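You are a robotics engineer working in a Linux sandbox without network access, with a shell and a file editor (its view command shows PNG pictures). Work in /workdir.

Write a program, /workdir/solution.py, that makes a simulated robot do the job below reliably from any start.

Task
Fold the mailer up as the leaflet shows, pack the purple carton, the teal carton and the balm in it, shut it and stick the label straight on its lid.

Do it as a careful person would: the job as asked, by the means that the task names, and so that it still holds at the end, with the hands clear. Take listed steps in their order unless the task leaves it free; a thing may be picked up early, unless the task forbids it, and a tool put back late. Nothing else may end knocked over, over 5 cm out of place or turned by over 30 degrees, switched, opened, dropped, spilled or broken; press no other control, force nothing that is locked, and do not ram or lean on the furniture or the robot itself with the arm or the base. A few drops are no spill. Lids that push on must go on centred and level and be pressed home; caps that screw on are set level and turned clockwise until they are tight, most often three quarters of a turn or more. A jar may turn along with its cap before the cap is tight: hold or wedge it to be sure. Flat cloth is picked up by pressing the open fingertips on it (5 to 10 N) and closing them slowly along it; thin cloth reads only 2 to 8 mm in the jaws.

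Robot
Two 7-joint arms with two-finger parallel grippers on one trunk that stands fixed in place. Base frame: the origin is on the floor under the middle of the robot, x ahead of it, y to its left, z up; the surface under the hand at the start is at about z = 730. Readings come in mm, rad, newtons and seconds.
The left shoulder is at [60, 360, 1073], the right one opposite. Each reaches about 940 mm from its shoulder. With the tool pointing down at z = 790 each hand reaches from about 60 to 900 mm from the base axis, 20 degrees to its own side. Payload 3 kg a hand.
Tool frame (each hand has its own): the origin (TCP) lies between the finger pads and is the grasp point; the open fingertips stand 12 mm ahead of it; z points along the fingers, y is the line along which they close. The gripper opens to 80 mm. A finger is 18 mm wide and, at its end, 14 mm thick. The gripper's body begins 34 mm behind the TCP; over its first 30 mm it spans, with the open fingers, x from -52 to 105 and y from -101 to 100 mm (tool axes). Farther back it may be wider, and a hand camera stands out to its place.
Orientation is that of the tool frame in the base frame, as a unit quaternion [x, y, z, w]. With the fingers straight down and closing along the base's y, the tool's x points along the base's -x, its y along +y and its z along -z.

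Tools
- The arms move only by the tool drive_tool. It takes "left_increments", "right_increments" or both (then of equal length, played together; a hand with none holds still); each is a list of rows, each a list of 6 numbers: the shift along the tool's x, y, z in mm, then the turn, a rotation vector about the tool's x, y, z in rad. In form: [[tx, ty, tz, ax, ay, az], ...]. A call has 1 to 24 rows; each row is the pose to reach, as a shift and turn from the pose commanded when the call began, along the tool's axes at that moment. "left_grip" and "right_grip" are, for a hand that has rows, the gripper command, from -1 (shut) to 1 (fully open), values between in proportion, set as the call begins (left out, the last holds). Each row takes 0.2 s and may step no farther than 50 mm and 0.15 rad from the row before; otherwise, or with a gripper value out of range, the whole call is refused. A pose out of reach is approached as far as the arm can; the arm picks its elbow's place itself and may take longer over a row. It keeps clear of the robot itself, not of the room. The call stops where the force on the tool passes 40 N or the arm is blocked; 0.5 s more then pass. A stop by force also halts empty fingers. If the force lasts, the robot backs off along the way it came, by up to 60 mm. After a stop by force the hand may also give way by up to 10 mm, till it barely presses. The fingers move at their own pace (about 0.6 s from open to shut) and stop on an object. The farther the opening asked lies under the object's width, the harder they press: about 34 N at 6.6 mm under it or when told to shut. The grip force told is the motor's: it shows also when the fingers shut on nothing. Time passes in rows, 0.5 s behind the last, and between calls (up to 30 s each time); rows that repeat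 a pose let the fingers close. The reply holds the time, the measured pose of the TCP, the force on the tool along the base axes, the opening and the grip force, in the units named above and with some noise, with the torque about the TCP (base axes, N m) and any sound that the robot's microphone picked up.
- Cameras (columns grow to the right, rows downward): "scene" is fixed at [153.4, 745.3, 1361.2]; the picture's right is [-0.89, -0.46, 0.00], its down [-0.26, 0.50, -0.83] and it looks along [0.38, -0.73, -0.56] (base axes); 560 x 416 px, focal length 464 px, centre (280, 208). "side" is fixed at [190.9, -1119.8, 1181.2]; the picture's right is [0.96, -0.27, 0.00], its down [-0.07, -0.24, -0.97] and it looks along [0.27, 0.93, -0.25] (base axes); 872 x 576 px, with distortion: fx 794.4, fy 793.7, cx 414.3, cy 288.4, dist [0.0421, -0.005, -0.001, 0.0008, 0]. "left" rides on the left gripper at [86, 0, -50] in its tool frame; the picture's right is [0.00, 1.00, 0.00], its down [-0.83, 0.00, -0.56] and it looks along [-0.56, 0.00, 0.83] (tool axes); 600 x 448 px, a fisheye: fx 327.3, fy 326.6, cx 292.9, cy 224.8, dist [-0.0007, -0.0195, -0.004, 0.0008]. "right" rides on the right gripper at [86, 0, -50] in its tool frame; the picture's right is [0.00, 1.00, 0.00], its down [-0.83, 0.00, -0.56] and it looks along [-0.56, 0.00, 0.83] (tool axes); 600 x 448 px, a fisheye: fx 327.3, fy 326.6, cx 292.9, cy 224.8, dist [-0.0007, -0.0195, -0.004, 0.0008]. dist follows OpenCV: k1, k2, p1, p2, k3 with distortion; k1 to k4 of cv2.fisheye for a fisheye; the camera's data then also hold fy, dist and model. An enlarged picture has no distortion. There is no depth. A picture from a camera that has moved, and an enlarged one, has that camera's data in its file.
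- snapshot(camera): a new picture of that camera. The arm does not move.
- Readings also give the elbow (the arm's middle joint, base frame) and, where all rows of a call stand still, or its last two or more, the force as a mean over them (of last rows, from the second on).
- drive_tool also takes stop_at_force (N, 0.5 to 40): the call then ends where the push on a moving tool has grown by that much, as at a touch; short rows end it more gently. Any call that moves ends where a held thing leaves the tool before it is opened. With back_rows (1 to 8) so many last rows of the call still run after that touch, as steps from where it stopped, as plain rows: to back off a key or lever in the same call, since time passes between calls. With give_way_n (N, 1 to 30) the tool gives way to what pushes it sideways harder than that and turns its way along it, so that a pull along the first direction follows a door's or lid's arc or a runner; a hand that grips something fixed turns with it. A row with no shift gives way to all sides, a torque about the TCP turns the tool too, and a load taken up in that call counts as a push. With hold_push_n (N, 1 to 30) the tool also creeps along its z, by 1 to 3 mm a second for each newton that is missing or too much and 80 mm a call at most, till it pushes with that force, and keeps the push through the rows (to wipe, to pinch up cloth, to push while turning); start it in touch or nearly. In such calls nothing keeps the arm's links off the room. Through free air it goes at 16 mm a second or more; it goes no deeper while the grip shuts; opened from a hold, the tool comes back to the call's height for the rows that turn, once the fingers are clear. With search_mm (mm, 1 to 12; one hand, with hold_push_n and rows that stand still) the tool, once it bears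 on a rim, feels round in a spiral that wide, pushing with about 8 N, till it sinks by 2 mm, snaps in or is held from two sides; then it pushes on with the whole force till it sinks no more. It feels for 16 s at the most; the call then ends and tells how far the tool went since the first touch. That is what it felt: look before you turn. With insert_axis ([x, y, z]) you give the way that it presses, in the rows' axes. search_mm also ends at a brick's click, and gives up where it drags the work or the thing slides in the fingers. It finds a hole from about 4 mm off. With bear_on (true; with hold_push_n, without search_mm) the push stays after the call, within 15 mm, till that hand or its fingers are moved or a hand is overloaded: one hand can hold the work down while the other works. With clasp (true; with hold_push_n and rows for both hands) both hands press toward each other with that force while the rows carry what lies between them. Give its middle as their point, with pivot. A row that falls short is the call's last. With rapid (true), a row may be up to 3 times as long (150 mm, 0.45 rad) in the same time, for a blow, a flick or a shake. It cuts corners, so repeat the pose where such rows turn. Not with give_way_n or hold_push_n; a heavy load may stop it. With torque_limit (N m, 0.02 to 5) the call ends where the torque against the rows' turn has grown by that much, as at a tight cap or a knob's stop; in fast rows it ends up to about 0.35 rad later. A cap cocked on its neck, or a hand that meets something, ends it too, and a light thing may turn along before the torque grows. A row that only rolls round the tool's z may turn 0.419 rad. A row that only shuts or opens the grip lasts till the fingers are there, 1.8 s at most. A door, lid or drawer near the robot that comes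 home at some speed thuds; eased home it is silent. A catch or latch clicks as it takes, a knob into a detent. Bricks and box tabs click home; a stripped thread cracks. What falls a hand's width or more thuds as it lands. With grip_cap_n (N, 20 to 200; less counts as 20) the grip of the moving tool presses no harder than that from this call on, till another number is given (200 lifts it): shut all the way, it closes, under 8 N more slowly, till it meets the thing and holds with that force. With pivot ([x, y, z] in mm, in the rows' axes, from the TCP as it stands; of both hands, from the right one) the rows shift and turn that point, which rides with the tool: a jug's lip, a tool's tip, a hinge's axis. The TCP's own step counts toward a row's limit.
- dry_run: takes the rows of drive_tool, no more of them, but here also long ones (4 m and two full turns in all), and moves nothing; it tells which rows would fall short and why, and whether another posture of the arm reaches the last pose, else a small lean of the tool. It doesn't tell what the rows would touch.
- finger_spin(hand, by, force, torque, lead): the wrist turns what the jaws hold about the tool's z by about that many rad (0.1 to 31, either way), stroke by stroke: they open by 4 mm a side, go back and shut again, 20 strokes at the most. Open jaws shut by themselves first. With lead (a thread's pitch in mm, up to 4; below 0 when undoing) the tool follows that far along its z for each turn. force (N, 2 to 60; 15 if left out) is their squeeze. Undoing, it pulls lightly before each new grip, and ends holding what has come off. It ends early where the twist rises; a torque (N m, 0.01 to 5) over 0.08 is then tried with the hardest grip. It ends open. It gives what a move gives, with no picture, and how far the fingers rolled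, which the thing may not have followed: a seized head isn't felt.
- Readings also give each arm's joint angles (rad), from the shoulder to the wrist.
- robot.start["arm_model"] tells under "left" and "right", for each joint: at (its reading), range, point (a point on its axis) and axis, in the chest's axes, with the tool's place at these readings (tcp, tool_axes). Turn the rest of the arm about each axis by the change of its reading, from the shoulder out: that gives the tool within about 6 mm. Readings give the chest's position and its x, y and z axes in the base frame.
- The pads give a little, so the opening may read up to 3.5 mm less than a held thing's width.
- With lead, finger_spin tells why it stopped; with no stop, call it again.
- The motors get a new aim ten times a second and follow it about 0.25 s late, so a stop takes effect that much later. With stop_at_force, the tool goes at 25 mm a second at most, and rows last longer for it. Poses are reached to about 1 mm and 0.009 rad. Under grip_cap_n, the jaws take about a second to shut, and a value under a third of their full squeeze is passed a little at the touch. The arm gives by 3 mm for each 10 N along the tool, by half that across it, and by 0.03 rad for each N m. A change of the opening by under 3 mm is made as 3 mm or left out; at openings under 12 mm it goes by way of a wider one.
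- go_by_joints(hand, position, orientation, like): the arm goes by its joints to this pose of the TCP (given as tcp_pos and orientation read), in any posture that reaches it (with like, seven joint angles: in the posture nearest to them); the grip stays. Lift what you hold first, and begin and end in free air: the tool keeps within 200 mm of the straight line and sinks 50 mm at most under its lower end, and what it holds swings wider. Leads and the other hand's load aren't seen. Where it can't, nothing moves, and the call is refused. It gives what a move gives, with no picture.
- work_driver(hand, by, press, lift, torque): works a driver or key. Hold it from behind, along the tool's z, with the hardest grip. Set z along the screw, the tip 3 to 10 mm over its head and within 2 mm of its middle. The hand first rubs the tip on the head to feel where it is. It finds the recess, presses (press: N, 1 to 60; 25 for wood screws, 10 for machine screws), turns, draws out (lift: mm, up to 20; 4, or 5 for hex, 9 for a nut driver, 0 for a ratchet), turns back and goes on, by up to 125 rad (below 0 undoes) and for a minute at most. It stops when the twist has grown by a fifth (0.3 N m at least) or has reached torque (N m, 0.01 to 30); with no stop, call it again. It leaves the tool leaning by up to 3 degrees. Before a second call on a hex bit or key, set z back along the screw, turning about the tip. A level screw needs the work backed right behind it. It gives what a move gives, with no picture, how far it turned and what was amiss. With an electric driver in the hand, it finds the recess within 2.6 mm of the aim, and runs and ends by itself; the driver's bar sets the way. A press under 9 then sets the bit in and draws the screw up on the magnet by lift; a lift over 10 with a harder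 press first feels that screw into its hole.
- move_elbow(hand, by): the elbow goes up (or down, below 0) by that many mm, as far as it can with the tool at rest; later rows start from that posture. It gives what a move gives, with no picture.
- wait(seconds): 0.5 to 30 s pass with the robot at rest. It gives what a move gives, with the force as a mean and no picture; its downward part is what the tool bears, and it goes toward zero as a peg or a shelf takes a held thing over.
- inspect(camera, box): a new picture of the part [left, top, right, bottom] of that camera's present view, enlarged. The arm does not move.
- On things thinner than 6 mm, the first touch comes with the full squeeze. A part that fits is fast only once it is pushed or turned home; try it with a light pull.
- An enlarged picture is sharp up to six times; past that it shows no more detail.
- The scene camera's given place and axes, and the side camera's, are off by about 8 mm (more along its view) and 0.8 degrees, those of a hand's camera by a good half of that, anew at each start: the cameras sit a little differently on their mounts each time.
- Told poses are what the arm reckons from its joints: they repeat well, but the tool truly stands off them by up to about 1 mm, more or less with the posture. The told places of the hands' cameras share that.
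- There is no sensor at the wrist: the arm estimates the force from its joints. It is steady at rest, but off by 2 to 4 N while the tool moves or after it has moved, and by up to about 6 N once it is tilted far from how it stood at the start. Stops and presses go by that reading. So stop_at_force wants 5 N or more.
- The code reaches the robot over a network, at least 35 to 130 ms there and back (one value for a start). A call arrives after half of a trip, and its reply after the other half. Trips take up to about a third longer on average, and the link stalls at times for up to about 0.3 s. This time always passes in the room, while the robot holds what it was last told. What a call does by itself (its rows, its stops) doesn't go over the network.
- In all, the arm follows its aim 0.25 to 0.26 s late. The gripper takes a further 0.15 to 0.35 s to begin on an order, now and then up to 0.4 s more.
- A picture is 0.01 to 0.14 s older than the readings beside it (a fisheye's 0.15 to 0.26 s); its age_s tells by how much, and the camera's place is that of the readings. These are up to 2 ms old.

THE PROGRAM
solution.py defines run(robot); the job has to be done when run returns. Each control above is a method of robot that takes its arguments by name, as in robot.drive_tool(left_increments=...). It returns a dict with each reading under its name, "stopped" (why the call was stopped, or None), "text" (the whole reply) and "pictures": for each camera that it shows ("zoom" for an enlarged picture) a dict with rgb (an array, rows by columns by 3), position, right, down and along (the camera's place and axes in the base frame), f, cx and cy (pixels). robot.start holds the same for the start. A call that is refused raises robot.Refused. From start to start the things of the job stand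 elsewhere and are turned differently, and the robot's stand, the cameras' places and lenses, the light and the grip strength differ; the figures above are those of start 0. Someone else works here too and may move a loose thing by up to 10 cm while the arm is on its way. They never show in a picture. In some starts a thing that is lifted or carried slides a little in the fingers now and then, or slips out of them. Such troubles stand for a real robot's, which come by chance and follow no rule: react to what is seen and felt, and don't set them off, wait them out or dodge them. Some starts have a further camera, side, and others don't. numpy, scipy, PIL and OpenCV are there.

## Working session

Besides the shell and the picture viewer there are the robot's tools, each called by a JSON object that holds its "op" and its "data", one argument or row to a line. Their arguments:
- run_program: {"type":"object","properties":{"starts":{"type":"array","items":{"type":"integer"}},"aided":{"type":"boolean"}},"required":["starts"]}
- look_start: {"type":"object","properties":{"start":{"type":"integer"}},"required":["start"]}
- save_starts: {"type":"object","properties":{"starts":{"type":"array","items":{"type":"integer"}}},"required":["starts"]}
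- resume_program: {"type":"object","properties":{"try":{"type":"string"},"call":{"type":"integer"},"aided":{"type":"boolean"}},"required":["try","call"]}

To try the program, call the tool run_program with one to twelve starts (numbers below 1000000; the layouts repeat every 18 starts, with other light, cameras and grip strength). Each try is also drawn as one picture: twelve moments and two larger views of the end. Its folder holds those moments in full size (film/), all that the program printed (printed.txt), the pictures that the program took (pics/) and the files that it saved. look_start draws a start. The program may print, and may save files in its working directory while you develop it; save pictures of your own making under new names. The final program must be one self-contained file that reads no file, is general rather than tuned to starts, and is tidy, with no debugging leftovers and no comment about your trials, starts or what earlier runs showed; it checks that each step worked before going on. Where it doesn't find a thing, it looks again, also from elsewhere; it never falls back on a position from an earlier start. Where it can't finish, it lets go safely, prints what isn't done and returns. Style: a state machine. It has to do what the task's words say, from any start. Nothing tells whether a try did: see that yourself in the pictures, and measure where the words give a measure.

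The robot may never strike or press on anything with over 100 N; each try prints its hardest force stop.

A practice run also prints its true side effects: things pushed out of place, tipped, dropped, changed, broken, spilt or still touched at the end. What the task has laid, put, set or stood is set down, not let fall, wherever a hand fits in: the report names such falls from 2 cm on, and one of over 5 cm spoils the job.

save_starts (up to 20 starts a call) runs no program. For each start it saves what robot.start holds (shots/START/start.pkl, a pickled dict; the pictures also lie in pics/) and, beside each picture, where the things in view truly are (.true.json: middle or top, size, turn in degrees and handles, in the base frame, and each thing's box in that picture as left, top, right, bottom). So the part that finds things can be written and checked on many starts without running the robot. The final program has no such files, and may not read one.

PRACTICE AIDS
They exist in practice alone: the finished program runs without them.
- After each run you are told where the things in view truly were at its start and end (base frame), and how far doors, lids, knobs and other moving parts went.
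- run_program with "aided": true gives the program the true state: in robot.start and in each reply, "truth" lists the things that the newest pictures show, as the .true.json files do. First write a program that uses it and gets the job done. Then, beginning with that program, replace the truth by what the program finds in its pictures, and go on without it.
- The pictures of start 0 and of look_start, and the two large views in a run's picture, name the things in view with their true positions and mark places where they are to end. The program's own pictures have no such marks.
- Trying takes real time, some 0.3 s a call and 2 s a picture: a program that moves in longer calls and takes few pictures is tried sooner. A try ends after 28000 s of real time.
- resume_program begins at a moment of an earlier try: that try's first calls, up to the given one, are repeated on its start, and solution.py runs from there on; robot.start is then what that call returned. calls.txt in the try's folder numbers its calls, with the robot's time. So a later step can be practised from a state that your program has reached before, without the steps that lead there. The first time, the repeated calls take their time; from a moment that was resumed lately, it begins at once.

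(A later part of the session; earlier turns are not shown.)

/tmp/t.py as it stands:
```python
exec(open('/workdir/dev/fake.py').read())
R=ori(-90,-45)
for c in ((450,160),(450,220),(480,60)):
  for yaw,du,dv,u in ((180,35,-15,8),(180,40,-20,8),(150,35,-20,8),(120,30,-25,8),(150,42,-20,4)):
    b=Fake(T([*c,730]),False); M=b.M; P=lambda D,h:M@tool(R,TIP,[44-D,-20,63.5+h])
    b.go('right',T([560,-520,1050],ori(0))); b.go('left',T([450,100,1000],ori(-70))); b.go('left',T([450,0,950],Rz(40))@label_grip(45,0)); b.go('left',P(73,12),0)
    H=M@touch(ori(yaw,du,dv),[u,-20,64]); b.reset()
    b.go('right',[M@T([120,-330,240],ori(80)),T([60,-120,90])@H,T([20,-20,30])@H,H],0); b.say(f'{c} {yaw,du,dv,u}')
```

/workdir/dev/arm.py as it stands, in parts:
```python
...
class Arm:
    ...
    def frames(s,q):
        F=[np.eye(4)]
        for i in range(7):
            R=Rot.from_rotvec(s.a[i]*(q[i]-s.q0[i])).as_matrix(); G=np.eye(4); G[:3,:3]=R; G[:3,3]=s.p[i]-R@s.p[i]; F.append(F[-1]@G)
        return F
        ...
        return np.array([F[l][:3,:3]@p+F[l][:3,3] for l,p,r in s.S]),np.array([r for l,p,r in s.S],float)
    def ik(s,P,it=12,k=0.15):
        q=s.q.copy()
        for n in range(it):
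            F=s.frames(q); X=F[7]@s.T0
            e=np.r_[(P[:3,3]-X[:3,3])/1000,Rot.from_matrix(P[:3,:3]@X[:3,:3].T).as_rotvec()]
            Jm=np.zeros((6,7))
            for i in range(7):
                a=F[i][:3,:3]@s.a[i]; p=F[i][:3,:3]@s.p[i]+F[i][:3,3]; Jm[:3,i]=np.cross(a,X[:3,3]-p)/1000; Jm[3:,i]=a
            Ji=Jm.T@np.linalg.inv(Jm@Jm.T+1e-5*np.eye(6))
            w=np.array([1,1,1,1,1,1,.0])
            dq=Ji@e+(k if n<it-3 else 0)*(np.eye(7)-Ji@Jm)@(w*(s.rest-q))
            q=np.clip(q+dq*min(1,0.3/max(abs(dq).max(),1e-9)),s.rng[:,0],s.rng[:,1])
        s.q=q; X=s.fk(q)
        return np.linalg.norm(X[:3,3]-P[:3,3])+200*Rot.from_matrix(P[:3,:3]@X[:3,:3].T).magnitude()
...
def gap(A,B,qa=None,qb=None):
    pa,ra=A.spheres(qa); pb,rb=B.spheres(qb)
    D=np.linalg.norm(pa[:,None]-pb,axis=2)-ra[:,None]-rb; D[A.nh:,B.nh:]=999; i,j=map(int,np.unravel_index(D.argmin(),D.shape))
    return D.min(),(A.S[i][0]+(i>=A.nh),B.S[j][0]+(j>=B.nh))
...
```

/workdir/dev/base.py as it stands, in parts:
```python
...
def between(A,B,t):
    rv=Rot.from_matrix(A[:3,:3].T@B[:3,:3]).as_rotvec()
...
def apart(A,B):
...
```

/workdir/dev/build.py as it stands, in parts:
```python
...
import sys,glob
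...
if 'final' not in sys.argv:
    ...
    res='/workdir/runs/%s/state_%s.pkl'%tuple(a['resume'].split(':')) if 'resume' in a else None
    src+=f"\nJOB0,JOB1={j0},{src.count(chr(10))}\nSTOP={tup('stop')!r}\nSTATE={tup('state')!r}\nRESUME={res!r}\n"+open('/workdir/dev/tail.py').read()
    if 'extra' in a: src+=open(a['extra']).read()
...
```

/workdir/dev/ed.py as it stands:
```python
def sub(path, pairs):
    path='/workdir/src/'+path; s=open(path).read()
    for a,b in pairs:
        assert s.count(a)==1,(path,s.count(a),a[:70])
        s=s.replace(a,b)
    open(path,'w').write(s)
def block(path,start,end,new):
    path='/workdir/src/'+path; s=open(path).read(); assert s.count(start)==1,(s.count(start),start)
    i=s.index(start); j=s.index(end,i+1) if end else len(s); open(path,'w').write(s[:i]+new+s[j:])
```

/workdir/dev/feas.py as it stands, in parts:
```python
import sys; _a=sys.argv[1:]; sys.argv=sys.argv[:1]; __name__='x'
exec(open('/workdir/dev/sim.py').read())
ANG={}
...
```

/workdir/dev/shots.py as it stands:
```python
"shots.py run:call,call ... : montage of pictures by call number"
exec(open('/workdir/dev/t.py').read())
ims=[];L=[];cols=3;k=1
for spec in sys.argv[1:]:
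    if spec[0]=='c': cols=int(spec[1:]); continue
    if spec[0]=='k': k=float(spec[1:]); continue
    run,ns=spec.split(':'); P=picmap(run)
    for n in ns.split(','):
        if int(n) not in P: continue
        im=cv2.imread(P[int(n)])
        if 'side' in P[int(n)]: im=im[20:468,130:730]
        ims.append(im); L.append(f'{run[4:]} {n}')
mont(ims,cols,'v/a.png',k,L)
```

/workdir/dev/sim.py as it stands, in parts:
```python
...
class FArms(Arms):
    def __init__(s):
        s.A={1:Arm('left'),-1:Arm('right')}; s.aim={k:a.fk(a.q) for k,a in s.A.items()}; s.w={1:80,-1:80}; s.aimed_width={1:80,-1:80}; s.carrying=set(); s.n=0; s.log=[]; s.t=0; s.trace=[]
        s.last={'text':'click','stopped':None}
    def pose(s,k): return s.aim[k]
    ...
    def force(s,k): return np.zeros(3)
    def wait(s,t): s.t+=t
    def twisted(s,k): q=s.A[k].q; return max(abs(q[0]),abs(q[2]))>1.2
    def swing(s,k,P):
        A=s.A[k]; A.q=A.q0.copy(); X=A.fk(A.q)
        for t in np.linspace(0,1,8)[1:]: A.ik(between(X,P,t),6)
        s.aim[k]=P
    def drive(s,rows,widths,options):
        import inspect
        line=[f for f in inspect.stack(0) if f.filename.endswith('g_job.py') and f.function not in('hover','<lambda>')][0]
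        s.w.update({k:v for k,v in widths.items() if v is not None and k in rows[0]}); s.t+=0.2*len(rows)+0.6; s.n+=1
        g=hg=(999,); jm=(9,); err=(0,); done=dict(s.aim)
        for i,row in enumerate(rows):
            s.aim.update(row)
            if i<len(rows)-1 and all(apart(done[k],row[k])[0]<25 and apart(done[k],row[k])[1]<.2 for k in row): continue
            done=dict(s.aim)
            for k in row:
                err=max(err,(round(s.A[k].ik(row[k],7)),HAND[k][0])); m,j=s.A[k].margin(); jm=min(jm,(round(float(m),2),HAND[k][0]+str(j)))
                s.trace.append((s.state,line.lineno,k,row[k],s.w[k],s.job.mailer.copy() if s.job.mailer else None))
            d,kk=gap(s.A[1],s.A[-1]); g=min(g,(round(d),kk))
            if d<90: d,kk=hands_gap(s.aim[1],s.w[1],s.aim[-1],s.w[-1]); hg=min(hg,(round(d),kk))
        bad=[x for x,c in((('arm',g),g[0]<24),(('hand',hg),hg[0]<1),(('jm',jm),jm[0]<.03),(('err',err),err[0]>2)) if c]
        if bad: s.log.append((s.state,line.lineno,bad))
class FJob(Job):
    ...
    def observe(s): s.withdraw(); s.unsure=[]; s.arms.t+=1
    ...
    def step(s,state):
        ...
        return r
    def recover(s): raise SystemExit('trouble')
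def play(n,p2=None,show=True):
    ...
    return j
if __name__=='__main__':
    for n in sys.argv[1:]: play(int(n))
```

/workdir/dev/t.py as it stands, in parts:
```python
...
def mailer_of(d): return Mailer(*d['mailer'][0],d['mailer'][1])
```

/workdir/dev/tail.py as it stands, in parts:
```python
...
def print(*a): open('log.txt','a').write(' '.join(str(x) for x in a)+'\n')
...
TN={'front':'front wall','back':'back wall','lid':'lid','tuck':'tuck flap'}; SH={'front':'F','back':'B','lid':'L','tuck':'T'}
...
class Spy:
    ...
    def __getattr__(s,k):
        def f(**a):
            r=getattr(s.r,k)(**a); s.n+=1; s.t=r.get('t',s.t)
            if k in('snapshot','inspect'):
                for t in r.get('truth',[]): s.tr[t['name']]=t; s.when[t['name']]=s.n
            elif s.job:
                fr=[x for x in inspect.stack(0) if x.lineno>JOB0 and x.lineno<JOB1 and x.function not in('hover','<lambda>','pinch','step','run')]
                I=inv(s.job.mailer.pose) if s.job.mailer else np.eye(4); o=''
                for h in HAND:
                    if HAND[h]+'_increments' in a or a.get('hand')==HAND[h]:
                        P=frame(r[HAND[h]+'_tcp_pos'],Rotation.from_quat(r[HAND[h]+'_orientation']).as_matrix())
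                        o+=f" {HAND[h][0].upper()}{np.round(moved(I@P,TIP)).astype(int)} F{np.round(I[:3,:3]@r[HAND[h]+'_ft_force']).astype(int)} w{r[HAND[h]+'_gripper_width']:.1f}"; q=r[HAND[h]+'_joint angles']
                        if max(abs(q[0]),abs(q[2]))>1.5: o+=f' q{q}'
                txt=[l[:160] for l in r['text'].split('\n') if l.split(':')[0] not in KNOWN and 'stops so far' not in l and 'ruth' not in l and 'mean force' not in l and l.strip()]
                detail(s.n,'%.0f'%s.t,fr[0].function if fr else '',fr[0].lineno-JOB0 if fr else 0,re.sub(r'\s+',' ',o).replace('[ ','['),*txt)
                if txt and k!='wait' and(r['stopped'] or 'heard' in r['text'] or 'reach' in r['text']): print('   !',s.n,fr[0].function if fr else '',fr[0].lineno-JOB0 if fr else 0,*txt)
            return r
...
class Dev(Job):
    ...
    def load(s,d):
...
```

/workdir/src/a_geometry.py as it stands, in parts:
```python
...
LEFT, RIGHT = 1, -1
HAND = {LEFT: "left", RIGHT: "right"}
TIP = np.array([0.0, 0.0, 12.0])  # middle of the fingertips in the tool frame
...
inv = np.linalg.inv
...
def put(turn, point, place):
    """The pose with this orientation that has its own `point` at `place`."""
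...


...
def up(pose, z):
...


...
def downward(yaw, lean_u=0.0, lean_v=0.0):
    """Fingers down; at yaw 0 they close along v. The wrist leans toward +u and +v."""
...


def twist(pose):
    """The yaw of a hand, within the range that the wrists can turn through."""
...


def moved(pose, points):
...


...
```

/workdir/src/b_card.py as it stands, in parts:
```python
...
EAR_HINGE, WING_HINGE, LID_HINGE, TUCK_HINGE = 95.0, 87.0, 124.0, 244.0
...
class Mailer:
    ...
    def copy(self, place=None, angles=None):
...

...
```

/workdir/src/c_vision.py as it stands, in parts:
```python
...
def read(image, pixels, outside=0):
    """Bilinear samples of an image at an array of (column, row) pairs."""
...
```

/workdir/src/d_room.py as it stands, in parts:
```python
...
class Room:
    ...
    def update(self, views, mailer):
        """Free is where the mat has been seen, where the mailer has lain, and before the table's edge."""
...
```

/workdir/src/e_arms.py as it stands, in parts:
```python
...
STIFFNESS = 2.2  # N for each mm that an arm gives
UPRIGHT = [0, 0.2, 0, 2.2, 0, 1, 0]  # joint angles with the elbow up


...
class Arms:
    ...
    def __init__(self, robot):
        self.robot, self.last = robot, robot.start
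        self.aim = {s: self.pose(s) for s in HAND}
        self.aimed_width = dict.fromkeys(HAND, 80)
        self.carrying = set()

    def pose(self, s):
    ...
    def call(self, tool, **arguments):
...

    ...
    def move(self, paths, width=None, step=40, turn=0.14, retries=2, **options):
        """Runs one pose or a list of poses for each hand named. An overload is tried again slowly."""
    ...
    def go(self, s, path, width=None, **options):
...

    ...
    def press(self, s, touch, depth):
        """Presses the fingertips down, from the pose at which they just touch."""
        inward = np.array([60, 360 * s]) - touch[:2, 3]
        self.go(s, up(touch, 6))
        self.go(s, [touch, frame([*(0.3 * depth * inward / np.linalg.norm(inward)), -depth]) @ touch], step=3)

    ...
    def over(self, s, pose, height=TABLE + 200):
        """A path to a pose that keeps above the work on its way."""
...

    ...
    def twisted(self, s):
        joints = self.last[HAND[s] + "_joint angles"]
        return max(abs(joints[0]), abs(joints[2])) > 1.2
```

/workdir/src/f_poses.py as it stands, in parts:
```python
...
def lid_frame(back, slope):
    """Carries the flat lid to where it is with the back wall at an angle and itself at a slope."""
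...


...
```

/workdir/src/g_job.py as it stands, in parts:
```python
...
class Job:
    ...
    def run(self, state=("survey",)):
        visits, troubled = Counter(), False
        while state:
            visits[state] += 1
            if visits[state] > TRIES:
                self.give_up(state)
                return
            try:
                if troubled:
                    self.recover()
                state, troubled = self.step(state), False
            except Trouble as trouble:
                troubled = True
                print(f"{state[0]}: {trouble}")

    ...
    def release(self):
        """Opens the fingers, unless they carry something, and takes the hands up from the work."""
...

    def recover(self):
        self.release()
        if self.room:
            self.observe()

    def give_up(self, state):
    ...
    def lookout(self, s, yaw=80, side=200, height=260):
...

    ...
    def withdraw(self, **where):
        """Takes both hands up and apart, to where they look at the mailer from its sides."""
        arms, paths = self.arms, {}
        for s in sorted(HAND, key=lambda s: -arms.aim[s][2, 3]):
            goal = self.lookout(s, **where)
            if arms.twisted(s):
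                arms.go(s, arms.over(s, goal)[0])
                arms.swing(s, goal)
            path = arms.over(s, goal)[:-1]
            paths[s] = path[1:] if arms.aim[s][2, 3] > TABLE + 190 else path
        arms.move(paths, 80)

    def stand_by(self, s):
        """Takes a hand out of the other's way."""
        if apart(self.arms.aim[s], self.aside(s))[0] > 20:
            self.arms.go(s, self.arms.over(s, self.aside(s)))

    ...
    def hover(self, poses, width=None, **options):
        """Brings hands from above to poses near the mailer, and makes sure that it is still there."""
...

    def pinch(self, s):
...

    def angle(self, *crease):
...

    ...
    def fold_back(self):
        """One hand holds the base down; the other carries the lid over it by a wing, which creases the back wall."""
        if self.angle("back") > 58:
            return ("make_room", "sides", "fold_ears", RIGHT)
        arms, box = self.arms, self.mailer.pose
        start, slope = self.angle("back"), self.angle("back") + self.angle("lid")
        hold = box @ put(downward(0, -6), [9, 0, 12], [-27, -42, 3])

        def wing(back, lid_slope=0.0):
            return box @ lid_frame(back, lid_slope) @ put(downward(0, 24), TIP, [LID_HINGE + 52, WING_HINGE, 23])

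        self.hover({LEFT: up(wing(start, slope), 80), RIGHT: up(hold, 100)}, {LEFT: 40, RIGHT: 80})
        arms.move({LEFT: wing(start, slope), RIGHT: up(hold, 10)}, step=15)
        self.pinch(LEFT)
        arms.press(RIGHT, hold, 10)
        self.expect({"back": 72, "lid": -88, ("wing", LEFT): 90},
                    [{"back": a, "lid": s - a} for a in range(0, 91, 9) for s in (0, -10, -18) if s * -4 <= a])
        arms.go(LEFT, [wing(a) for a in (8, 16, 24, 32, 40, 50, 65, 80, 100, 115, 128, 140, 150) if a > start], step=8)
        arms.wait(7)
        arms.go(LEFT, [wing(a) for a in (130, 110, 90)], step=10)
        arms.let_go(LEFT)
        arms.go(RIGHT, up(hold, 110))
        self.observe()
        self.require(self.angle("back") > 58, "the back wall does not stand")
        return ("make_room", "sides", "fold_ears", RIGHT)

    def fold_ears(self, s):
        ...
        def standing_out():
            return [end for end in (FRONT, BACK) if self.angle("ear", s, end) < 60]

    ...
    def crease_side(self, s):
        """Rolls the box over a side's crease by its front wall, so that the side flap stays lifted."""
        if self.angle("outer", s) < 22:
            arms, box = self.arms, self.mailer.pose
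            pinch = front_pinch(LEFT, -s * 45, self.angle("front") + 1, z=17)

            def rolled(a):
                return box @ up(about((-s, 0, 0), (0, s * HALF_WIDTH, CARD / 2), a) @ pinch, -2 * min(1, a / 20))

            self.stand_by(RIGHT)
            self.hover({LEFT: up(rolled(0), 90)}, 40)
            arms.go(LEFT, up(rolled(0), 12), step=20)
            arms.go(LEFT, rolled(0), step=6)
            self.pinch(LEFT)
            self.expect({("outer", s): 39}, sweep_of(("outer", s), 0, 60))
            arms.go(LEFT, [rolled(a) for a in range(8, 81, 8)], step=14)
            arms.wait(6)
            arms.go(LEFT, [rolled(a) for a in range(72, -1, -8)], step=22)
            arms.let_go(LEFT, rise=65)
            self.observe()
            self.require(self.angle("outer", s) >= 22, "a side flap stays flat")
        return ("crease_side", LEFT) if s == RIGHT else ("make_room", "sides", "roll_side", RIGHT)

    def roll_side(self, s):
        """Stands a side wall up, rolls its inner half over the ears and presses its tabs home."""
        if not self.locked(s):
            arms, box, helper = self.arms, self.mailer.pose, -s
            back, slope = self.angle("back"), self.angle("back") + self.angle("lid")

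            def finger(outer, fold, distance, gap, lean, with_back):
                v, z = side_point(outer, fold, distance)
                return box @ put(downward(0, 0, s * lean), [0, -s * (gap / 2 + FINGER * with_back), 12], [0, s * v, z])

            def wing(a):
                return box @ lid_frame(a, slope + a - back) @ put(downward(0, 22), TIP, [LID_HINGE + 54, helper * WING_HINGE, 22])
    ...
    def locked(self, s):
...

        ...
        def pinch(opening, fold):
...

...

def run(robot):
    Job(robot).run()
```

```bash
cd /workdir && sed -i 's/def ik(s,P,it=12,k=0.15)/def ik(s,P,it=12,k=0.0)/' dev/arm.py && cat > /tmp/q.py <<'EOF'
import sys; sys.argv=['x']
exec(open('/workdir/dev/sim.py').read().replace("__name__=='__main__'","False"))
import arm
np.set_printoptions(precision=2)
def replay(run,n):
    d=pickle.load(open(f'runs/{run}/state_{n}.pkl','rb')); j=FJob(int(run.split('start')[1])%18); A=j.arms
    j.mailer=mailer_of(d); A.aim=dict(d['aim']); best=[(999,)]
    for s in HAND: A.A[s].q=np.array(d['last'][HAND[s]+'_joint angles'])
    q0=(A.A[1].q[:3],A.A[-1].q[:3])
    def drive(rows,w,o):
        for r in rows:
            for s in r: A.A[s].ik(r[s],4)
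            A.aim.update(r); g,kk=gap(A.A[1],A.A[-1])
            if g<best[0][0]: best[0]=(round(g),kk,[np.round(moved(inv(j.mailer.pose)@A.aim[s],TIP)).astype(int).tolist() for s in HAND],A.A[1].q[4:6],A.A[-1].q[4:6])
            if run=='080_start10' and np.linalg.norm(moved(inv(j.mailer.pose)@A.aim[-1],TIP)-(1,-116,118))<5: print('   at',round(g),kk)
        A.w.update({k:v for k,v in w.items() if v is not None})
    A.drive=drive; j.step(d['state']); print(run,n,*d['state'],j.mailer.place[:2].round(),*q0,*best[0])
for r in('080_start10','080_start9','078_start14','079_start0','079_start3'):
    seen=collections.Counter()
    for f in sorted(glob.glob(f'runs/{r}/state_*.pkl'),key=lambda f:int(f.split('_')[-1][:-4])):
        st=pickle.load(open(f,'rb'))['state']; seen[st]+=1
        if st and st[0] in('roll_side','fold_ears') and seen[st]<3: replay(r,int(f.split('_')[-1][:-4]))
L,R=Arm('left'),Arm('right')
EOF
python /tmp/q.py
```

```text
080_start10 165 fold_ears -1 [480. 245.] [ 0.38 -0.17 -0.56] [-0.06  0.38  0.85] 71 (5, 8) [[-2, 203, -3], [-37, -75, 41]] [-0.49  0.09] [-1.07  0.91]
080_start10 195 fold_ears 1 [479. 245.] [ 0.32 -0.17 -0.5 ] [0.35 0.28 0.4 ] -9 (5, 6) [[42, 69, 41], [-2, -205, -3]] [0.68 0.26] [-0.54  0.79]
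   at 12 (5, 8)
   at 8 (5, 8)
   at 13 (5, 8)
080_start10 264 roll_side -1 [482. 247.] [ 0.56 -0.2  -0.75] [0.4  0.28 0.35] 8 (5, 8) [[-62, 66, 36], [0, -112, 120]] [1.27 0.33] [0.   0.51]
   at 10 (5, 8)
   at 6 (5, 8)
   at 11 (5, 8)
080_start10 284 roll_side -1 [483. 248.] [ 0.68 -0.21 -0.86] [ 1.19  0.3  -0.5 ] 6 (5, 8) [[-62, 66, 36], [0, -112, 120]] [1.32 0.38] [0.64 0.62]
080_start9 176 fold_ears -1 [474. 203.] [-0.92 -0.25  0.81] [0.44 0.18 0.25] 86 (6, 6) [[-2, 203, -3], [42, -69, 41]] [-1.46  0.65] [0.29 0.81]
080_start9 206 fold_ears 1 [472. 203.] [-0.9  -0.26  0.8 ] [ 0.85  0.17 -0.18] 35 (5, 6) [[-33, 81, 42], [-2, -205, -3]] [1.1  0.26] [-0.15  0.63]
080_start9 289 roll_side -1 [474. 205.] [ 1.05 -0.41 -1.12] [ 0.79  0.18 -0.12] 27 (5, 6) [[111, 87, 92], [0, -95, 24]] [0.76 1.05] [0.25 0.64]
080_start9 324 roll_side 1 [464. 204.] [ 0.81 -0.28 -0.9 ] [ 0.78  0.18 -0.1 ] 15 (5, 6) [[0, 83, 36], [-63, -72, 78]] [1.04 0.35] [0.11 0.39]
080_start9 360 roll_side 1 [443. 195.] [ 0.93 -0.49 -0.98] [ 0.7   0.08 -0.01] 22 (5, 6) [[0, 83, 36], [-63, -72, 78]] [1.1  0.43] [-0.02  0.34]
078_start14 166 fold_ears -1 [484. 254.] [-0.13 -0.13 -0.07] [0.45 0.3  0.3 ] 86 (6, 6) [[-2, 203, -3], [42, -69, 41]] [-0.98  0.21] [0.22 0.93]
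078_start14 196 fold_ears 1 [483. 254.] [-0.15 -0.13 -0.05] [ 0.76  0.29 -0.03] 15 (5, 6) [[42, 69, 41], [-2, -205, -3]] [0.34 0.2 ] [-0.22  0.74]
078_start14 260 roll_side -1 [482. 255.] [ 0.17 -0.14 -0.36] [0.69 0.28 0.04] 15 (5, 8) [[-62, 66, 36], [0, -112, 120]] [1.03 0.21] [0.23 0.52]
078_start14 293 roll_side 1 [477. 255.] [ 0.33 -0.15 -0.53] [0.68 0.3  0.05] 14 (5, 6) [[0, 83, 36], [-63, -72, 78]] [0.79 0.31] [-0.04  0.47]
079_start0 127 fold_ears -1 [473. 165.] [ 0.56 -0.21 -0.56] [0.02 0.13 0.61] 86 (5, 8) [[-2, 204, -3], [-35, -77, 41]] [-0.44  0.14] [-0.98  0.7 ]
079_start0 157 fold_ears 1 [472. 165.] [ 0.57 -0.22 -0.58] [0.59 0.11 0.03] 9 (5, 6) [[42, 69, 41], [-2, -205, -3]] [0.69 0.33] [-0.36  0.59]
079_start0 232 roll_side -1 [470. 166.] [ 1.06 -0.39 -1.05] [0.54 0.1  0.09] 29 (5, 6) [[111, 87, 92], [0, -95, 24]] [0.75 1.06] [0.09 0.56]
079_start0 267 roll_side 1 [464. 165.] [ 1.06 -0.4  -1.06] [0.6  0.11 0.03] 14 (5, 6) [[0, 83, 36], [-63, -72, 78]] [1.13 0.39] [0.03 0.34]
079_start3 127 fold_ears -1 [474.  80.] [ 0.58 -0.18 -0.41] [-0.18 -0.02  0.67] 87 (6, 6) [[-2, 204, -3], [42, -69, 41]] [-0.44  0.24] [0.07 0.57]
079_start3 159 fold_ears 1 [473.  80.] [ 0.55 -0.17 -0.37] [ 0.58 -0.02 -0.09] 39 (5, 6) [[42, 69, 41], [-2, -205, -3]] [0.52 0.4 ] [-0.4   0.46]
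079_start3 230 roll_side -1 [470.  83.] [ 0.86 -0.23 -0.68] [ 0.54 -0.03 -0.05] 31 (5, 6) [[111, 87, 92], [0, -95, 24]] [0.69 1.05] [0.19 0.46]
079_start3 262 roll_side 1 [465.  82.] [ 1.19 -0.33 -1.  ] [ 0.61 -0.02 -0.11] 16 (5, 6) [[0, 83, 36], [-62, -66, 36]] [1.06 0.36] [0.24 0.17]
```

```bash
cd /workdir && python dev/shots.py 080_start10:124,273 080_start9:135,227,248,353 c3
```

```text
(no output)
```

View /workdir/v/a.png

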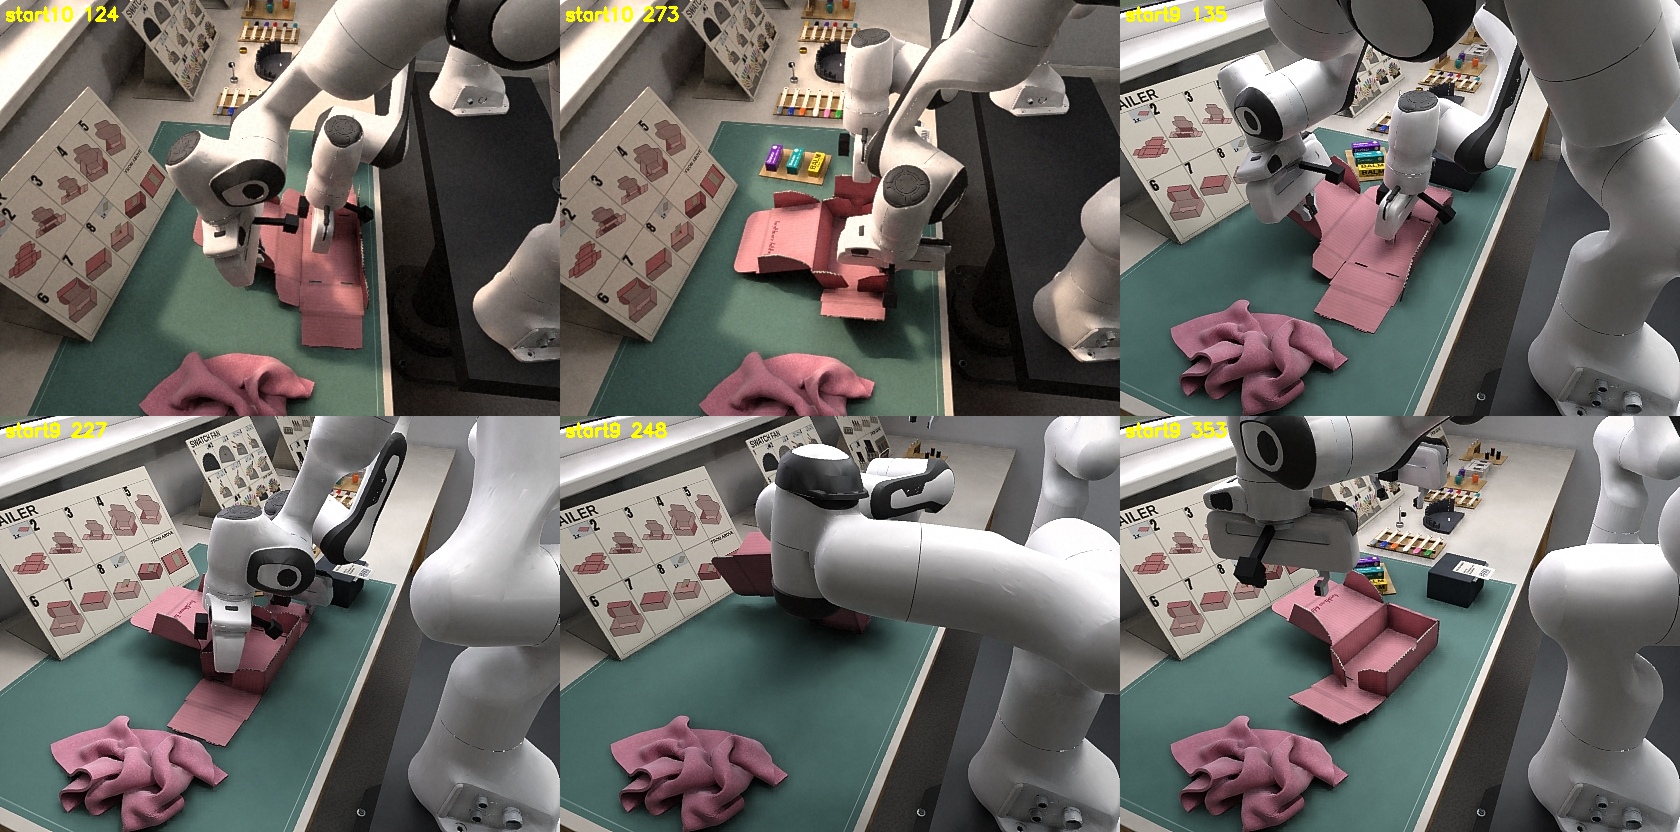

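```bash
cd /workdir && cat >> dev/arm.py <<'EOF'
import cv2
def _frames(s,q):
    F=[np.eye(4)]
    for i in range(7):
        R=cv2.Rodrigues(s.a[i]*(q[i]-s.q0[i]))[0]; G=np.eye(4); G[:3,:3]=R; G[:3,3]=s.p[i]-R@s.p[i]; F.append(F[-1]@G)
    return np.array(F)
def _ik(s,P,it=12,k=0,j3=None):
    q=s.q.copy()
    for n in range(it):
        F=s.frames(q); X=F[7]@s.T0
        e=np.r_[(P[:3,3]-X[:3,3])/1000,cv2.Rodrigues(P[:3,:3]@X[:3,:3].T)[0].ravel()]
        if j3 is None and abs(e).max()<2e-4: break
        a=np.einsum('nij,nj->ni',F[:7,:3,:3],s.a); p=np.einsum('nij,nj->ni',F[:7,:3,:3],s.p)+F[:7,:3,3]
        Jm=np.vstack([np.cross(a,X[:3,3]-p).T/1000,a.T]); Ji=Jm.T@np.linalg.inv(Jm@Jm.T+1e-5*np.eye(6)); dq=Ji@e
        if j3 is not None and n<it-3: N=np.eye(7)-Ji@Jm; dq+=N[:,2]*(j3-q[2])/max(N[2,2],.1)*.7
        q=np.clip(q+dq*min(1,0.3/max(abs(dq).max(),1e-9)),s.rng[:,0],s.rng[:,1])
    s.q=q
    return np.linalg.norm(e[:3])*1000+200*np.linalg.norm(e[3:])
Arm.frames=_frames; Arm.ik=_ik
EOF
python - <<'EOF'
s=open('/workdir/dev/sim.py').read()
s=s.replace('''    def twisted(s,k): q=s.A[k].q; return max(abs(q[0]),abs(q[2]))>1.2
    def swing(s,k,P):''','''    def joints(s,k): return s.A[k].q
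    def swing(s,k,P,j3=0):''').replace('A.ik(between(X,P,t),6)','A.ik(between(X,P,t),9,j3=j3*t)')
s=s.replace("g=hg=(999,); jm=(9,); err=(0,); done=dict(s.aim)","g=hg=(999,); jm=(9,); err=(0,); done=dict(s.aim); ez=(9999,); tw=(0,)")
s=s.replace("                s.trace.append(","                A=s.A[k]; ez=min(ez,(round(moved(A.frames(A.q)[3],A.p[3])[2]),HAND[k][0])); tw=max(tw,(round(float(abs(A.q[[0,2]]).max()),1),HAND[k][0]))\n                s.trace.append(")
s=s.replace("(('err',err),err[0]>2))","(('err',err),err[0]>2),(('elbow',ez),ez[0]<1170),(('tw',tw),tw[0]>1.9))").replace("        if bad:","        s.stats.append((g,jm,ez,tw,err,line.lineno))\n        if bad:").replace("s.trace=[]","s.trace=[]; s.stats=[]")
open('/workdir/dev/sim.py','w').write(s)
exec(open('/workdir/dev/ed.py').read())
block('e_arms.py','    def twisted(',None,'''    def joints(self, s):
        return self.last[HAND[s] + "_joint angles"]

    def twisted(self, s, limit=1.2):
        """Whether the upper arm has rolled away from the upright posture."""
        return abs(self.joints(s)[2]) > limit

''')
EOF
cat > dev/post.py <<'EOF'
"post.py state[:arg] x [L values] [R values]: clearances against the start swivel"
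import sys; ARG=sys.argv[1:]; sys.argv=['x']
exec(open('/workdir/dev/sim.py').read().replace("__name__=='__main__'","False"))
ST={}
for f in sorted(glob.glob('/workdir/runs/079_start3/state_*.pkl'),key=lambda f:-int(f.split('_')[-1][:-4])):
    d=pickle.load(open(f,'rb')); ST[d['state']]=d
def trial(state,x,y,l=0,r=0,yaw=0):
    j=FJob(3); A=j.arms; j.mailer=mailer_of(ST[state]).copy((x,y,yaw)); j.room.edge=x-100
    A.swing(1,j.lookout(1),l); A.swing(-1,j.lookout(-1),r); j.observe=lambda:None; j.step(state)
    S=A.stats; g=min((a[0],a[5]) for a in S); jm=min(a[1] for a in S); ez=min(a[2] for a in S); tw=max(a[3] for a in S)
    return f"g{min(g[0][0],99)}"+(f"({g[0][1][0]}{g[0][1][1]}@{g[1]})" if g[0][0]<25 else '')+(f" jm{jm[0]}{jm[1]}" if jm[0]<.1 else '')+(f" ez{ez[0]}{ez[1]}" if ez[0]<1200 else '')+(f" tw{tw[0]}{tw[1]}" if tw[0]>1.6 else '')
if ARG:
    Ls,Rs=eval(ARG[1]),eval(ARG[2])
    for a in ARG[0].split(','):
        n,*k=a.split(':'); state=(n,*map(int,k))
        for l in Ls:
            for r in Rs: print(a,l,r,' | '.join(trial(state,*p,l,r) for p in eval(ARG[3] if len(ARG)>3 else '((475,60),(472,130),(475,200),(480,260))')))
EOF
time python dev/post.py fold_back,fold_ears:-1,fold_ears:1,crease_side:-1,crease_side:1,roll_side:-1,roll_side:1 "(-.7,0,.7)" "(0,)"
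```

```text
fold_back -0.7 0 g37 ez1178l | g35 ez1198l | g32 | g24(56@334) ez1193r
fold_back 0 0 g41 | g39 | g37 | g37 ez1193r
fold_back 0.7 0 g59 ez1182l | g54 ez1196l | g48 | g44 ez1193r
fold_ears:-1 -0.7 0 g82 | g78 | g67 | g53 ez1167r
fold_ears:-1 0 0 g87 | g86 | g86 | g86 ez1167r
fold_ears:-1 0.7 0 g87 | g86 | g86 | g86 ez1167r
fold_ears:1 -0.7 0 g33 | g16(56@382) | g-3(56@382) | g-18(56@382)
fold_ears:1 0 0 g67 jm0.0l7 | g49 jm0.0l7 | g30 | g18(56@382)
fold_ears:1 0.7 0 g12(56@382) jm0.0l3 tw2.9l | g78 jm0.08l3 tw2.8l | g60 jm0.0l3 tw2.9l | g42 jm0.0l3 tw2.9l
crease_side:-1 -0.7 0 g99 ez1143l tw1.7l | g99 ez1175l tw1.9l | g99 ez1172l tw2.0l | g99 ez1148l tw2.1l
crease_side:-1 0 0 g99 ez1174l | g99 | g99 | g99
crease_side:-1 0.7 0 g99 ez1160l | g99 | g99 | g99
crease_side:1 -0.7 0 g99 ez1087l | g99 ez1108l tw1.8l | g99 ez1127l tw1.9l | g99 ez1160l tw2.0l
crease_side:1 0 0 g99 jm0.01l2 ez977l tw1.7l | g99 jm0.04l2 ez992l tw1.9l | g99 ez1017l tw2.1l | g99 ez1044l tw2.1l
crease_side:1 0.7 0 g99 jm0.0l6 ez1128l | g99 jm0.0l2 ez978l tw2.0l | g99 jm0.07l2 ez1005l tw2.1l | g99 ez1032l tw2.1l
roll_side:-1 -0.7 0 g41 ez1161l | g34 ez1178l | g15(58@430) ez1187l | g5(58@430) ez1188l
roll_side:-1 0 0 g55 ez1189l | g50 | g43 | g29
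roll_side:-1 0.7 0 g73 ez1174l | g31 ez1158l tw2.3l | g31 ez1162l tw2.4l | g29 ez1161l tw2.5l
roll_side:1 -0.7 0 g24(56@440) | g15(56@440) | g13(56@440) | g15(56@440)
roll_side:1 0 0 g55 | g37 | g24(56@440) | g18(56@440)
roll_side:1 0.7 0 g55 | g55 | g55 | g55
real	0m11.850s
user	0m11.934s
sys	0m0.116s
```

```bash
cd /workdir && python dev/post.py fold_ears:1,crease_side:-1,crease_side:1,roll_side:-1,roll_side:1 "(-.3,.15,.3,.45)" "(0,)"; python dev/post.py fold_ears:1,roll_side:-1,roll_side:1 "(.15,)" "(-.4,.4)";  python dev/post.py crease_tuck,shut_lid "(-.7,0,.3)" "(0,)" "((407,110),(460,110),(460,180))"; python dev/post.py fold_front "(-.3,0,.3)" "(-.3,0,.3)" "((350,60),(350,150),(355,255),(480,130),(405,235))"; python dev/post.py fold_wings "(0,.3)" "(0,)" "((435,125),(470,45),(470,235))"
```

```text
fold_ears:1 -0.3 0 g52 | g32 | g12(56@382) | g-3(56@382)
fold_ears:1 0.15 0 g67 jm0.0l7 | g50 jm0.0l7 | g41 jm0.07l7 | g34
fold_ears:1 0.3 0 g67 jm0.0l7 | g50 jm0.0l7 | g41 jm0.0l7 | g40
fold_ears:1 0.45 0 g67 jm0.0l7 | g50 jm0.0l7 | g41 jm0.0l7 | g88 tw1.9l
crease_side:-1 -0.3 0 g99 ez1168l | g99 | g99 tw1.7l | g99 ez1196l tw2.0l
crease_side:-1 0.15 0 g99 ez1172l | g99 | g99 | g99
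crease_side:-1 0.3 0 g99 ez1169l | g99 | g99 | g99
crease_side:-1 0.45 0 g99 ez1165l | g99 | g99 | g99
crease_side:1 -0.3 0 g99 ez1015l | g99 ez1020l tw1.9l | g99 ez1039l tw2.0l | g99 ez1064l tw2.1l
crease_side:1 0.15 0 g99 jm0.0l2 ez975l tw1.7l | g99 jm0.02l2 ez985l tw2.0l | g99 jm0.09l2 ez1012l tw2.1l | g99 ez1040l tw2.1l
crease_side:1 0.3 0 g99 jm0.0l2 ez975l tw1.7l | g99 jm0.01l2 ez981l tw2.0l | g99 jm0.08l2 ez1009l tw2.1l | g99 ez1035l tw2.1l
crease_side:1 0.45 0 g99 jm0.0l2 ez975l tw1.7l | g99 jm0.01l2 ez979l tw2.0l | g99 jm0.07l2 ez1007l tw2.1l | g99 ez1034l tw2.1l
roll_side:-1 -0.3 0 g46 ez1181l | g43 | g27 | g16(58@430)
roll_side:-1 0.15 0 g62 ez1190l | g55 | g50 | g39
roll_side:-1 0.3 0 g70 ez1186l | g63 | g56 | g51
roll_side:-1 0.45 0 g73 ez1180l | g73 ez1196l | g65 | g58
roll_side:1 -0.3 0 g38 | g23(56@440) | g16(56@440) | g13(56@440)
roll_side:1 0.15 0 g55 | g46 | g31 | g23(56@440)
roll_side:1 0.3 0 g55 | g55 | g41 | g30
roll_side:1 0.45 0 g55 | g55 | g53 | g39
fold_ears:1 0.15 -0.4 g67 jm0.0l7 | g50 jm0.0l7 | g41 jm0.07l7 | g34
fold_ears:1 0.15 0.4 g67 jm0.0l7 | g50 jm0.0l7 | g41 jm0.07l7 | g33
roll_side:-1 0.15 -0.4 g62 ez1190l | g55 | g50 | g39
roll_side:-1 0.15 0.4 g62 ez1190l | g55 | g50 | g39
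roll_side:1 0.15 -0.4 g55 | g46 | g31 | g23(56@440)
roll_side:1 0.15 0.4 g55 | g46 | g31 | g23(56@440)
crease_tuck -0.7 0 g59 jm0.0r7 | g76 ez1164l | g64 jm0.04l6 ez1183l
crease_tuck 0 0 g74 jm0.0r7 | g93 ez1176l | g99 jm0.08l6 ez1195l
crease_tuck 0.3 0 g84 jm0.0r7 | g99 jm0.04l6 ez1170l | g99 jm0.0l6 ez1188l
shut_lid -0.7 0 g55 jm0.0r7 | g53 ez1171r | g50 ez1122r
shut_lid 0 0 g61 jm0.0r7 | g59 ez1171r | g51 ez1122r
shut_lid 0.3 0 g59 jm0.0r7 | g61 ez1171r | g52 ez1122r
fold_front -0.3 -0.3 g-2(55@257) | g53 | g55 | g44 | g54
fold_front -0.3 0 g28 | g-16(55@257) jm0.0r6 tw1.9r | g55 | g44 | g54
fold_front -0.3 0.3 g47 jm0.0r3 tw2.9r | g37 | g55 | g44 | g54
fold_front 0 -0.3 g-1(55@257) | g51 | g55 | g43 | g52
fold_front 0 0 g29 | g-15(55@257) jm0.0r6 tw1.9r | g55 | g43 | g52
fold_front 0 0.3 g45 jm0.0r3 tw2.9r | g37 | g55 | g43 | g52
fold_front 0.3 -0.3 g-1(55@257) | g50 | g54 | g43 | g49
fold_front 0.3 0 g28 | g-16(55@257) jm0.0r6 tw1.9r | g54 | g43 | g49
fold_front 0.3 0.3 g44 jm0.0r3 tw2.9r | g37 | g54 | g43 | g49
fold_wings 0 0 g71 ez1194r | g71 | g67 ez1086r
fold_wings 0.3 0 g71 ez1194r | g71 | g71 ez1086r
```

```bash
cd /workdir && python dev/post.py fold_front "(.2,)" "(-1,-.8,-.6,-.45,-.3,-.15,0,.15,.3,.5)" "((350,80),(350,110),(350,140),(350,170),(350,200),(405,120),(405,170),(455,110))"; python dev/post.py crease_side:1 "(-1.2,-1,-.8,-.6)" "(0,)"; python - <<'EOF'
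import pickle,glob,numpy as np
for f in sorted(glob.glob('/workdir/runs/0[78]*/state_*.pkl')):
    d=pickle.load(open(f,'rb'))
    if d['state']==('fold_front',) and f[14:17]>'077': print(f[14:],d['mailer'][0].round(),d['last']['right_joint angles'][:3],d['last']['left_joint angles'][:3])
EOF
```

```text
fold_front 0.2 -1 g46 tw1.7r | g47 tw1.7r | g50 tw1.8r | g52 tw1.9r | g53 tw2.0r | g44 tw1.8r | g47 tw1.9r | g43 tw1.8r
fold_front 0.2 -0.8 g-11(55@260) jm0.0r6 tw2.0r | g47 | g50 | g52 tw1.7r | g53 tw1.8r | g44 | g47 tw1.7r | g43
fold_front 0.2 -0.6 g-23(55@257) tw1.9r | g47 tw1.7r | g50 | g52 | g53 | g44 | g47 | g43
fold_front 0.2 -0.45 g-18(55@257) jm0.08r6 tw2.0r | g-5(55@260) jm0.01r6 tw2.0r | g50 | g52 | g53 | g44 | g47 | g43
fold_front 0.2 -0.3 g-5(55@257) | g-4(55@260) jm0.02r6 tw2.0r | g50 | g52 | g53 | g44 | g47 | g43
fold_front 0.2 -0.15 g9(55@257) | g-4(55@260) jm0.02r6 tw2.0r | g50 tw1.7r | g52 | g53 | g44 | g47 | g43
fold_front 0.2 0 g21(55@257) | g24(65@255) | g24(65@255) | g52 | g53 | g44 | g47 | g43
fold_front 0.2 0.15 g29 | g29 | g31 | g42 | g53 | g44 | g47 | g43
fold_front 0.2 0.3 g33 | g34 | g36 | g44 | g53 | g23(55@255) | g47 | g43
fold_front 0.2 0.5 g46 jm0.0r3 tw2.9r | g39 | g41 | g47 | g53 | g32 | g47 | g-23(55@260) jm0.0r6
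crease_side:1 -1.2 0 g99 tw2.0l | g99 tw1.9l | g99 tw1.7l | g99
crease_side:1 -1 0 g99 | g99 | g99 | g99
crease_side:1 -0.8 0 g99 ez1117l | g99 ez1147l tw1.7l | g99 ez1173l tw1.9l | g99 tw1.9l
crease_side:1 -0.6 0 g99 ez1065l | g99 ez1079l tw1.8l | g99 ez1094l tw2.0l | g99 ez1123l tw2.0lTraceback (most recent call last):
  File "<stdin>", line 3, in <module>
EOFError: Ran out of input
```

```bash
cd /workdir && python - <<'EOF'
exec(open('dev/ed.py').read())
block('e_arms.py','    def swing(',None,'''    def swing(self, s, pose, roll=None):
        """Goes to a pose by the joints, with the elbow up and the upper arm at a roll (rad)."""
        roll = self.usual_roll if roll is None else roll
        bearing = -s * math.atan2(*(pose[:2, 3] - SHOULDER[s])[::-1])
        goal = {"hand": HAND[s], "position": [*map(float, pose[:3, 3])],
                "orientation": [*map(float, Rotation.from_matrix(pose[:3, :3]).as_quat())],
                "like": [bearing - roll, 0, roll, 2.3, 0, 0.9, bearing + s * math.radians(twist(pose))]}
        try:
            self.call("go_by_joints", **goal)
        except Trouble:
            self.go(s, self.over(s, pose))
            self.call("go_by_joints", **goal)
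        self.aim[s] = pose if apart(pose, self.pose(s))[0] < 5 else self.pose(s)

    def roll(self, s):
        return self.last[HAND[s] + "_joint angles"][2]

    def twisted(self, s, limit):
        """Whether the upper arm has crept away from its usual roll."""
        return abs(self.roll(s) - self.usual_roll) > limit

''')
sub('e_arms.py',[('UPRIGHT = [0, 0.2, 0, 2.2, 0, 1, 0]  # joint angles with the elbow up\n','''SHOULDER = {s: np.array([60.0, 360.0 * s]) for s in HAND}
ROLLS = (0.22, 0.45, -0.1)  # rolls of the upper arm (rad), the best for keeping the wrists apart first
'''),('np.array([60, 360 * s]) - touch','SHOULDER[s] - touch'),
('''        self.carrying = set()
''','''        self.carrying, self.usual_roll = set(), ROLLS[0]
''')])
sub('g_job.py',[('''            if arms.twisted(s):
''','''            if arms.twisted(s, 1.2):
'''),('''        arms.move(paths, 80)
''','''        arms.move(paths, 80)
        for s in HAND:
            if arms.twisted(s, 0.13):
                arms.swing(s, arms.aim[s])
'''),('''                    self.recover()
''','''                    self.recover(visits[state])
'''),('''    def recover(self):
        self.release()
        if self.room:
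            self.observe()
''','''    def recover(self, attempt):
        """Lets go and looks at the mailer anew; each attempt begins in another posture."""
        self.release()
        self.arms.usual_roll = ROLLS[(attempt - 1) // 2 % len(ROLLS)]
        if self.room:
            self.observe()
        self.arms.usual_roll = ROLLS[0]
'''),('self.angle("ear", s, end) < 60','self.angle("ear", s, end) < 72'),
('''            self.stand_by(RIGHT)
            self.hover({LEFT: up(rolled(0), 90)}, 40)
''','''            self.stand_by(RIGHT)
            if s == LEFT:
                arms.swing(LEFT, self.lookout(LEFT), roll=-1.1)
            self.hover({LEFT: up(rolled(0), 90)}, 40)
'''),('''        if not self.locked(s):
''','''        if self.angle("outer", s) < 22:
            return ("crease_side", s)
        if not self.locked(s):
''')])
s=open('dev/sim.py').read()
s=s.replace('def joints(s,k): return s.A[k].q','usual_roll=ROLLS[0]\n    def roll(s,k): return s.A[k].q[2]').replace('def swing(s,k,P,j3=0):','def swing(s,k,P,roll=ROLLS[0]):').replace('j3=j3*t','j3=roll*t').replace('def recover(s)','def recover(s,n)')
open('dev/sim.py','w').write(s)
s=open('dev/tail.py').read()
s=s.replace("if max(abs(q[0]),abs(q[2]))>1.5: o+=f' q{q}'","if max(abs(q[0]),abs(q[2]))>1.9 or k=='go_by_joints': o+=f' q{[round(x,2) for x in q]}'")
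s=s.replace("'reach' in r['text'])","'reach' in r['text'] or 'leant' in r['text'])")
s=s.replace("def run(robot):",'''    def tt(s,tag,*names,cam='scene'):
        s.robot.snapshot(camera=cam); tr=s.robot.tr; t=tr['mailer']
        print('  ',tag,s.robot.n,moved(inv(s.mailer.pose),t['centre']),'yaw',t['yaw']+90,'tilt',t['tilt'],*[f"{SH[k]}={tr.get('mailer '+TN[k],{}).get('now')}" for k in names],*[(s.mailer.pose[:3,:3].T@s.arms.force(h)).astype(int) for h in HAND],s.arms.last['left_gripper_force'])
def run(robot):''')
open('dev/tail.py','w').write(s)
EOF
cat > /tmp/e.py <<'EOF'
def exp(self):
        arms, box = self.arms, self.mailer.pose
        hold = box @ put(downward(0, -6), [9, 0, 12], [-27, -42, 3])
        def wing(back, lid_slope=0.0):
            return box @ lid_frame(back, lid_slope) @ put(downward(0, 24), TIP, [LID_HINGE + 52, WING_HINGE, 23])
        self.withdraw()
        self.hover({LEFT: up(wing(0), 80), RIGHT: up(hold, 100)}, {LEFT: 40, RIGHT: 80})
        arms.move({LEFT: wing(0), RIGHT: up(hold, 10)}, step=15)
        self.pinch(LEFT)
        arms.press(RIGHT, hold, 10)
        for a in (8,16,24,32,40,50,60,70):
            arms.go(LEFT, wing(a), step=8); self.tt(a,'back','lid',('wing',1))
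Dev.exp=exp
EOF
python dev/build.py resume=080_start10:108 state="'exp'" extra=/tmp/e.py
```

```text
(no output)
```

{"op": "resume_program", "data": {
  "try": "080_start10",
  "call": 108,
  "aided": true
}}

```text
start 10: the program ran to its end; ended at 185 s after 29 calls; force stops 0; side effects: swap box is still touched; swap box left dust is still touched; picture: runs/081_start10/film.png
truly, at the start (base frame, mm): mailer middle [491.0, 289.0, 732.0], turned -101.0 degrees; purple carton middle [719.0, -14.0, 749.0], turned -94.0 degrees; mailer inside top [495.0, 289.0, 733.0], turned -101.0 degrees; teal carton middle [662.0, -8.0, 749.0], turned -96.0 degrees; balm middle [606.0, -2.0, 747.0], turned -99.0 degrees; label middle [366.0, -79.0, 805.0], turned -95.0 degrees; mailer front wall middle [400.0, 307.0, 732.0], turned to 0.0 degrees (shut 90.0, open 0.0); mailer left front ear middle [425.0, 427.0, 732.0], turned to -0.0 degrees (shut 90.0, open 0.0); mailer left outer wall middle [516.0, 417.0, 732.0], turned to -0.0 degrees (shut 90.0, open 0.0); mailer back wall middle [583.0, 272.0, 732.0], turned to -0.0 degrees (shut 90.0, open 0.0); mailer left wall top middle [523.0, 451.0, 732.0], turned to 0.7 degrees (shut 90.0, open 0.0); mailer right front ear middle [378.0, 187.0, 732.0], turned to -0.0 degrees (shut 90.0, open 0.0); mailer right outer wall middle [466.0, 162.0, 732.0], turned to 0.1 degrees (shut 90.0, open 0.0); mailer left back ear middle [605.0, 392.0, 732.0], turned to -0.0 degrees (shut 90.0, open 0.0); mailer left inner wall middle [530.0, 485.0, 732.0], turned to 0.6 degrees (shut 90.0, open 0.0); mailer right wall top middle [460.0, 128.0, 732.0], turned to -0.0 degrees (shut 90.0, open 0.0)
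truly, at the end (base frame, mm): mailer middle [466.0, 230.0, 732.0], turned -89.0 degrees; purple carton middle [719.0, -14.0, 749.0], turned -94.0 degrees; mailer inside top [470.0, 230.0, 733.0], turned -89.0 degrees; teal carton middle [662.0, -8.0, 749.0], turned -96.0 degrees; balm middle [606.0, -2.0, 747.0], turned -99.0 degrees; label middle [366.0, -79.0, 805.0], turned -95.0 degrees; mailer left lid wing middle [623.0, 319.0, 815.0], turned to 90.5 degrees (shut 90.0, open 0.0); mailer front wall middle [401.0, 229.0, 763.0], turned to 83.5 degrees (shut 90.0, open 0.0); mailer right outer wall middle [468.0, 100.0, 732.0], turned to 0.8 degrees (shut 90.0, open 0.0); mailer lid middle [631.0, 232.0, 793.0], turned to -24.8 degrees (shut 90.0, open 0.0); mailer right front ear middle [399.0, 106.0, 761.0], turned to -7.7 degrees (shut 90.0, open 0.0); mailer left back ear middle [548.0, 353.0, 752.0], turned to 0.0 degrees (shut 90.0, open 0.0); mailer back wall middle [551.0, 231.0, 753.0], turned to 42.7 degrees (shut 90.0, open 0.0); mailer right wall top middle [468.0, 65.0, 732.0], turned to 0.1 degrees (shut 90.0, open 0.0); mailer right back ear middle [551.0, 108.0, 752.0], turned to 0.0 degrees (shut 90.0, open 0.0); mailer tuck flap middle [714.0, 233.0, 820.0], turned to 0.0 degrees (shut 90.0, open 0.0)
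truly, parts that move: mailer front wall turns from 90 (shut) to 0 (open) degrees: 0 at the start, 0 to 143.9 on the way, 83.5 at the end; mailer left front ear turns from 90 (shut) to 0 (open) degrees: -0 at the start, -7.7 to -0 on the way, -7.7 at the end; mailer left outer wall turns from 90 (shut) to 0 (open) degrees: -0 at the start, -0 to 0.8 on the way, 0 at the end; mailer back wall turns from 90 (shut) to 0 (open) degrees: -0 at the start, -0 to 42.7 on the way, 42.7 at the end; mailer left wall top turns from 90 (shut) to 0 (open) degrees: 0.7 at the start, 0.4 to 0.7 on the way, 0.4 at the end; mailer right front ear turns from 90 (shut) to 0 (open) degrees: -0 at the start, -20.9 to -0 on the way, -7.7 at the end; mailer right outer wall turns from 90 (shut) to 0 (open) degrees: 0.1 at the start, 0 to 1.2 on the way, 0.8 at the end; mailer left back ear turns from 90 (shut) to 0 (open) degrees: -0 at the start, -0 to -0 on the way, 0 at the end
```

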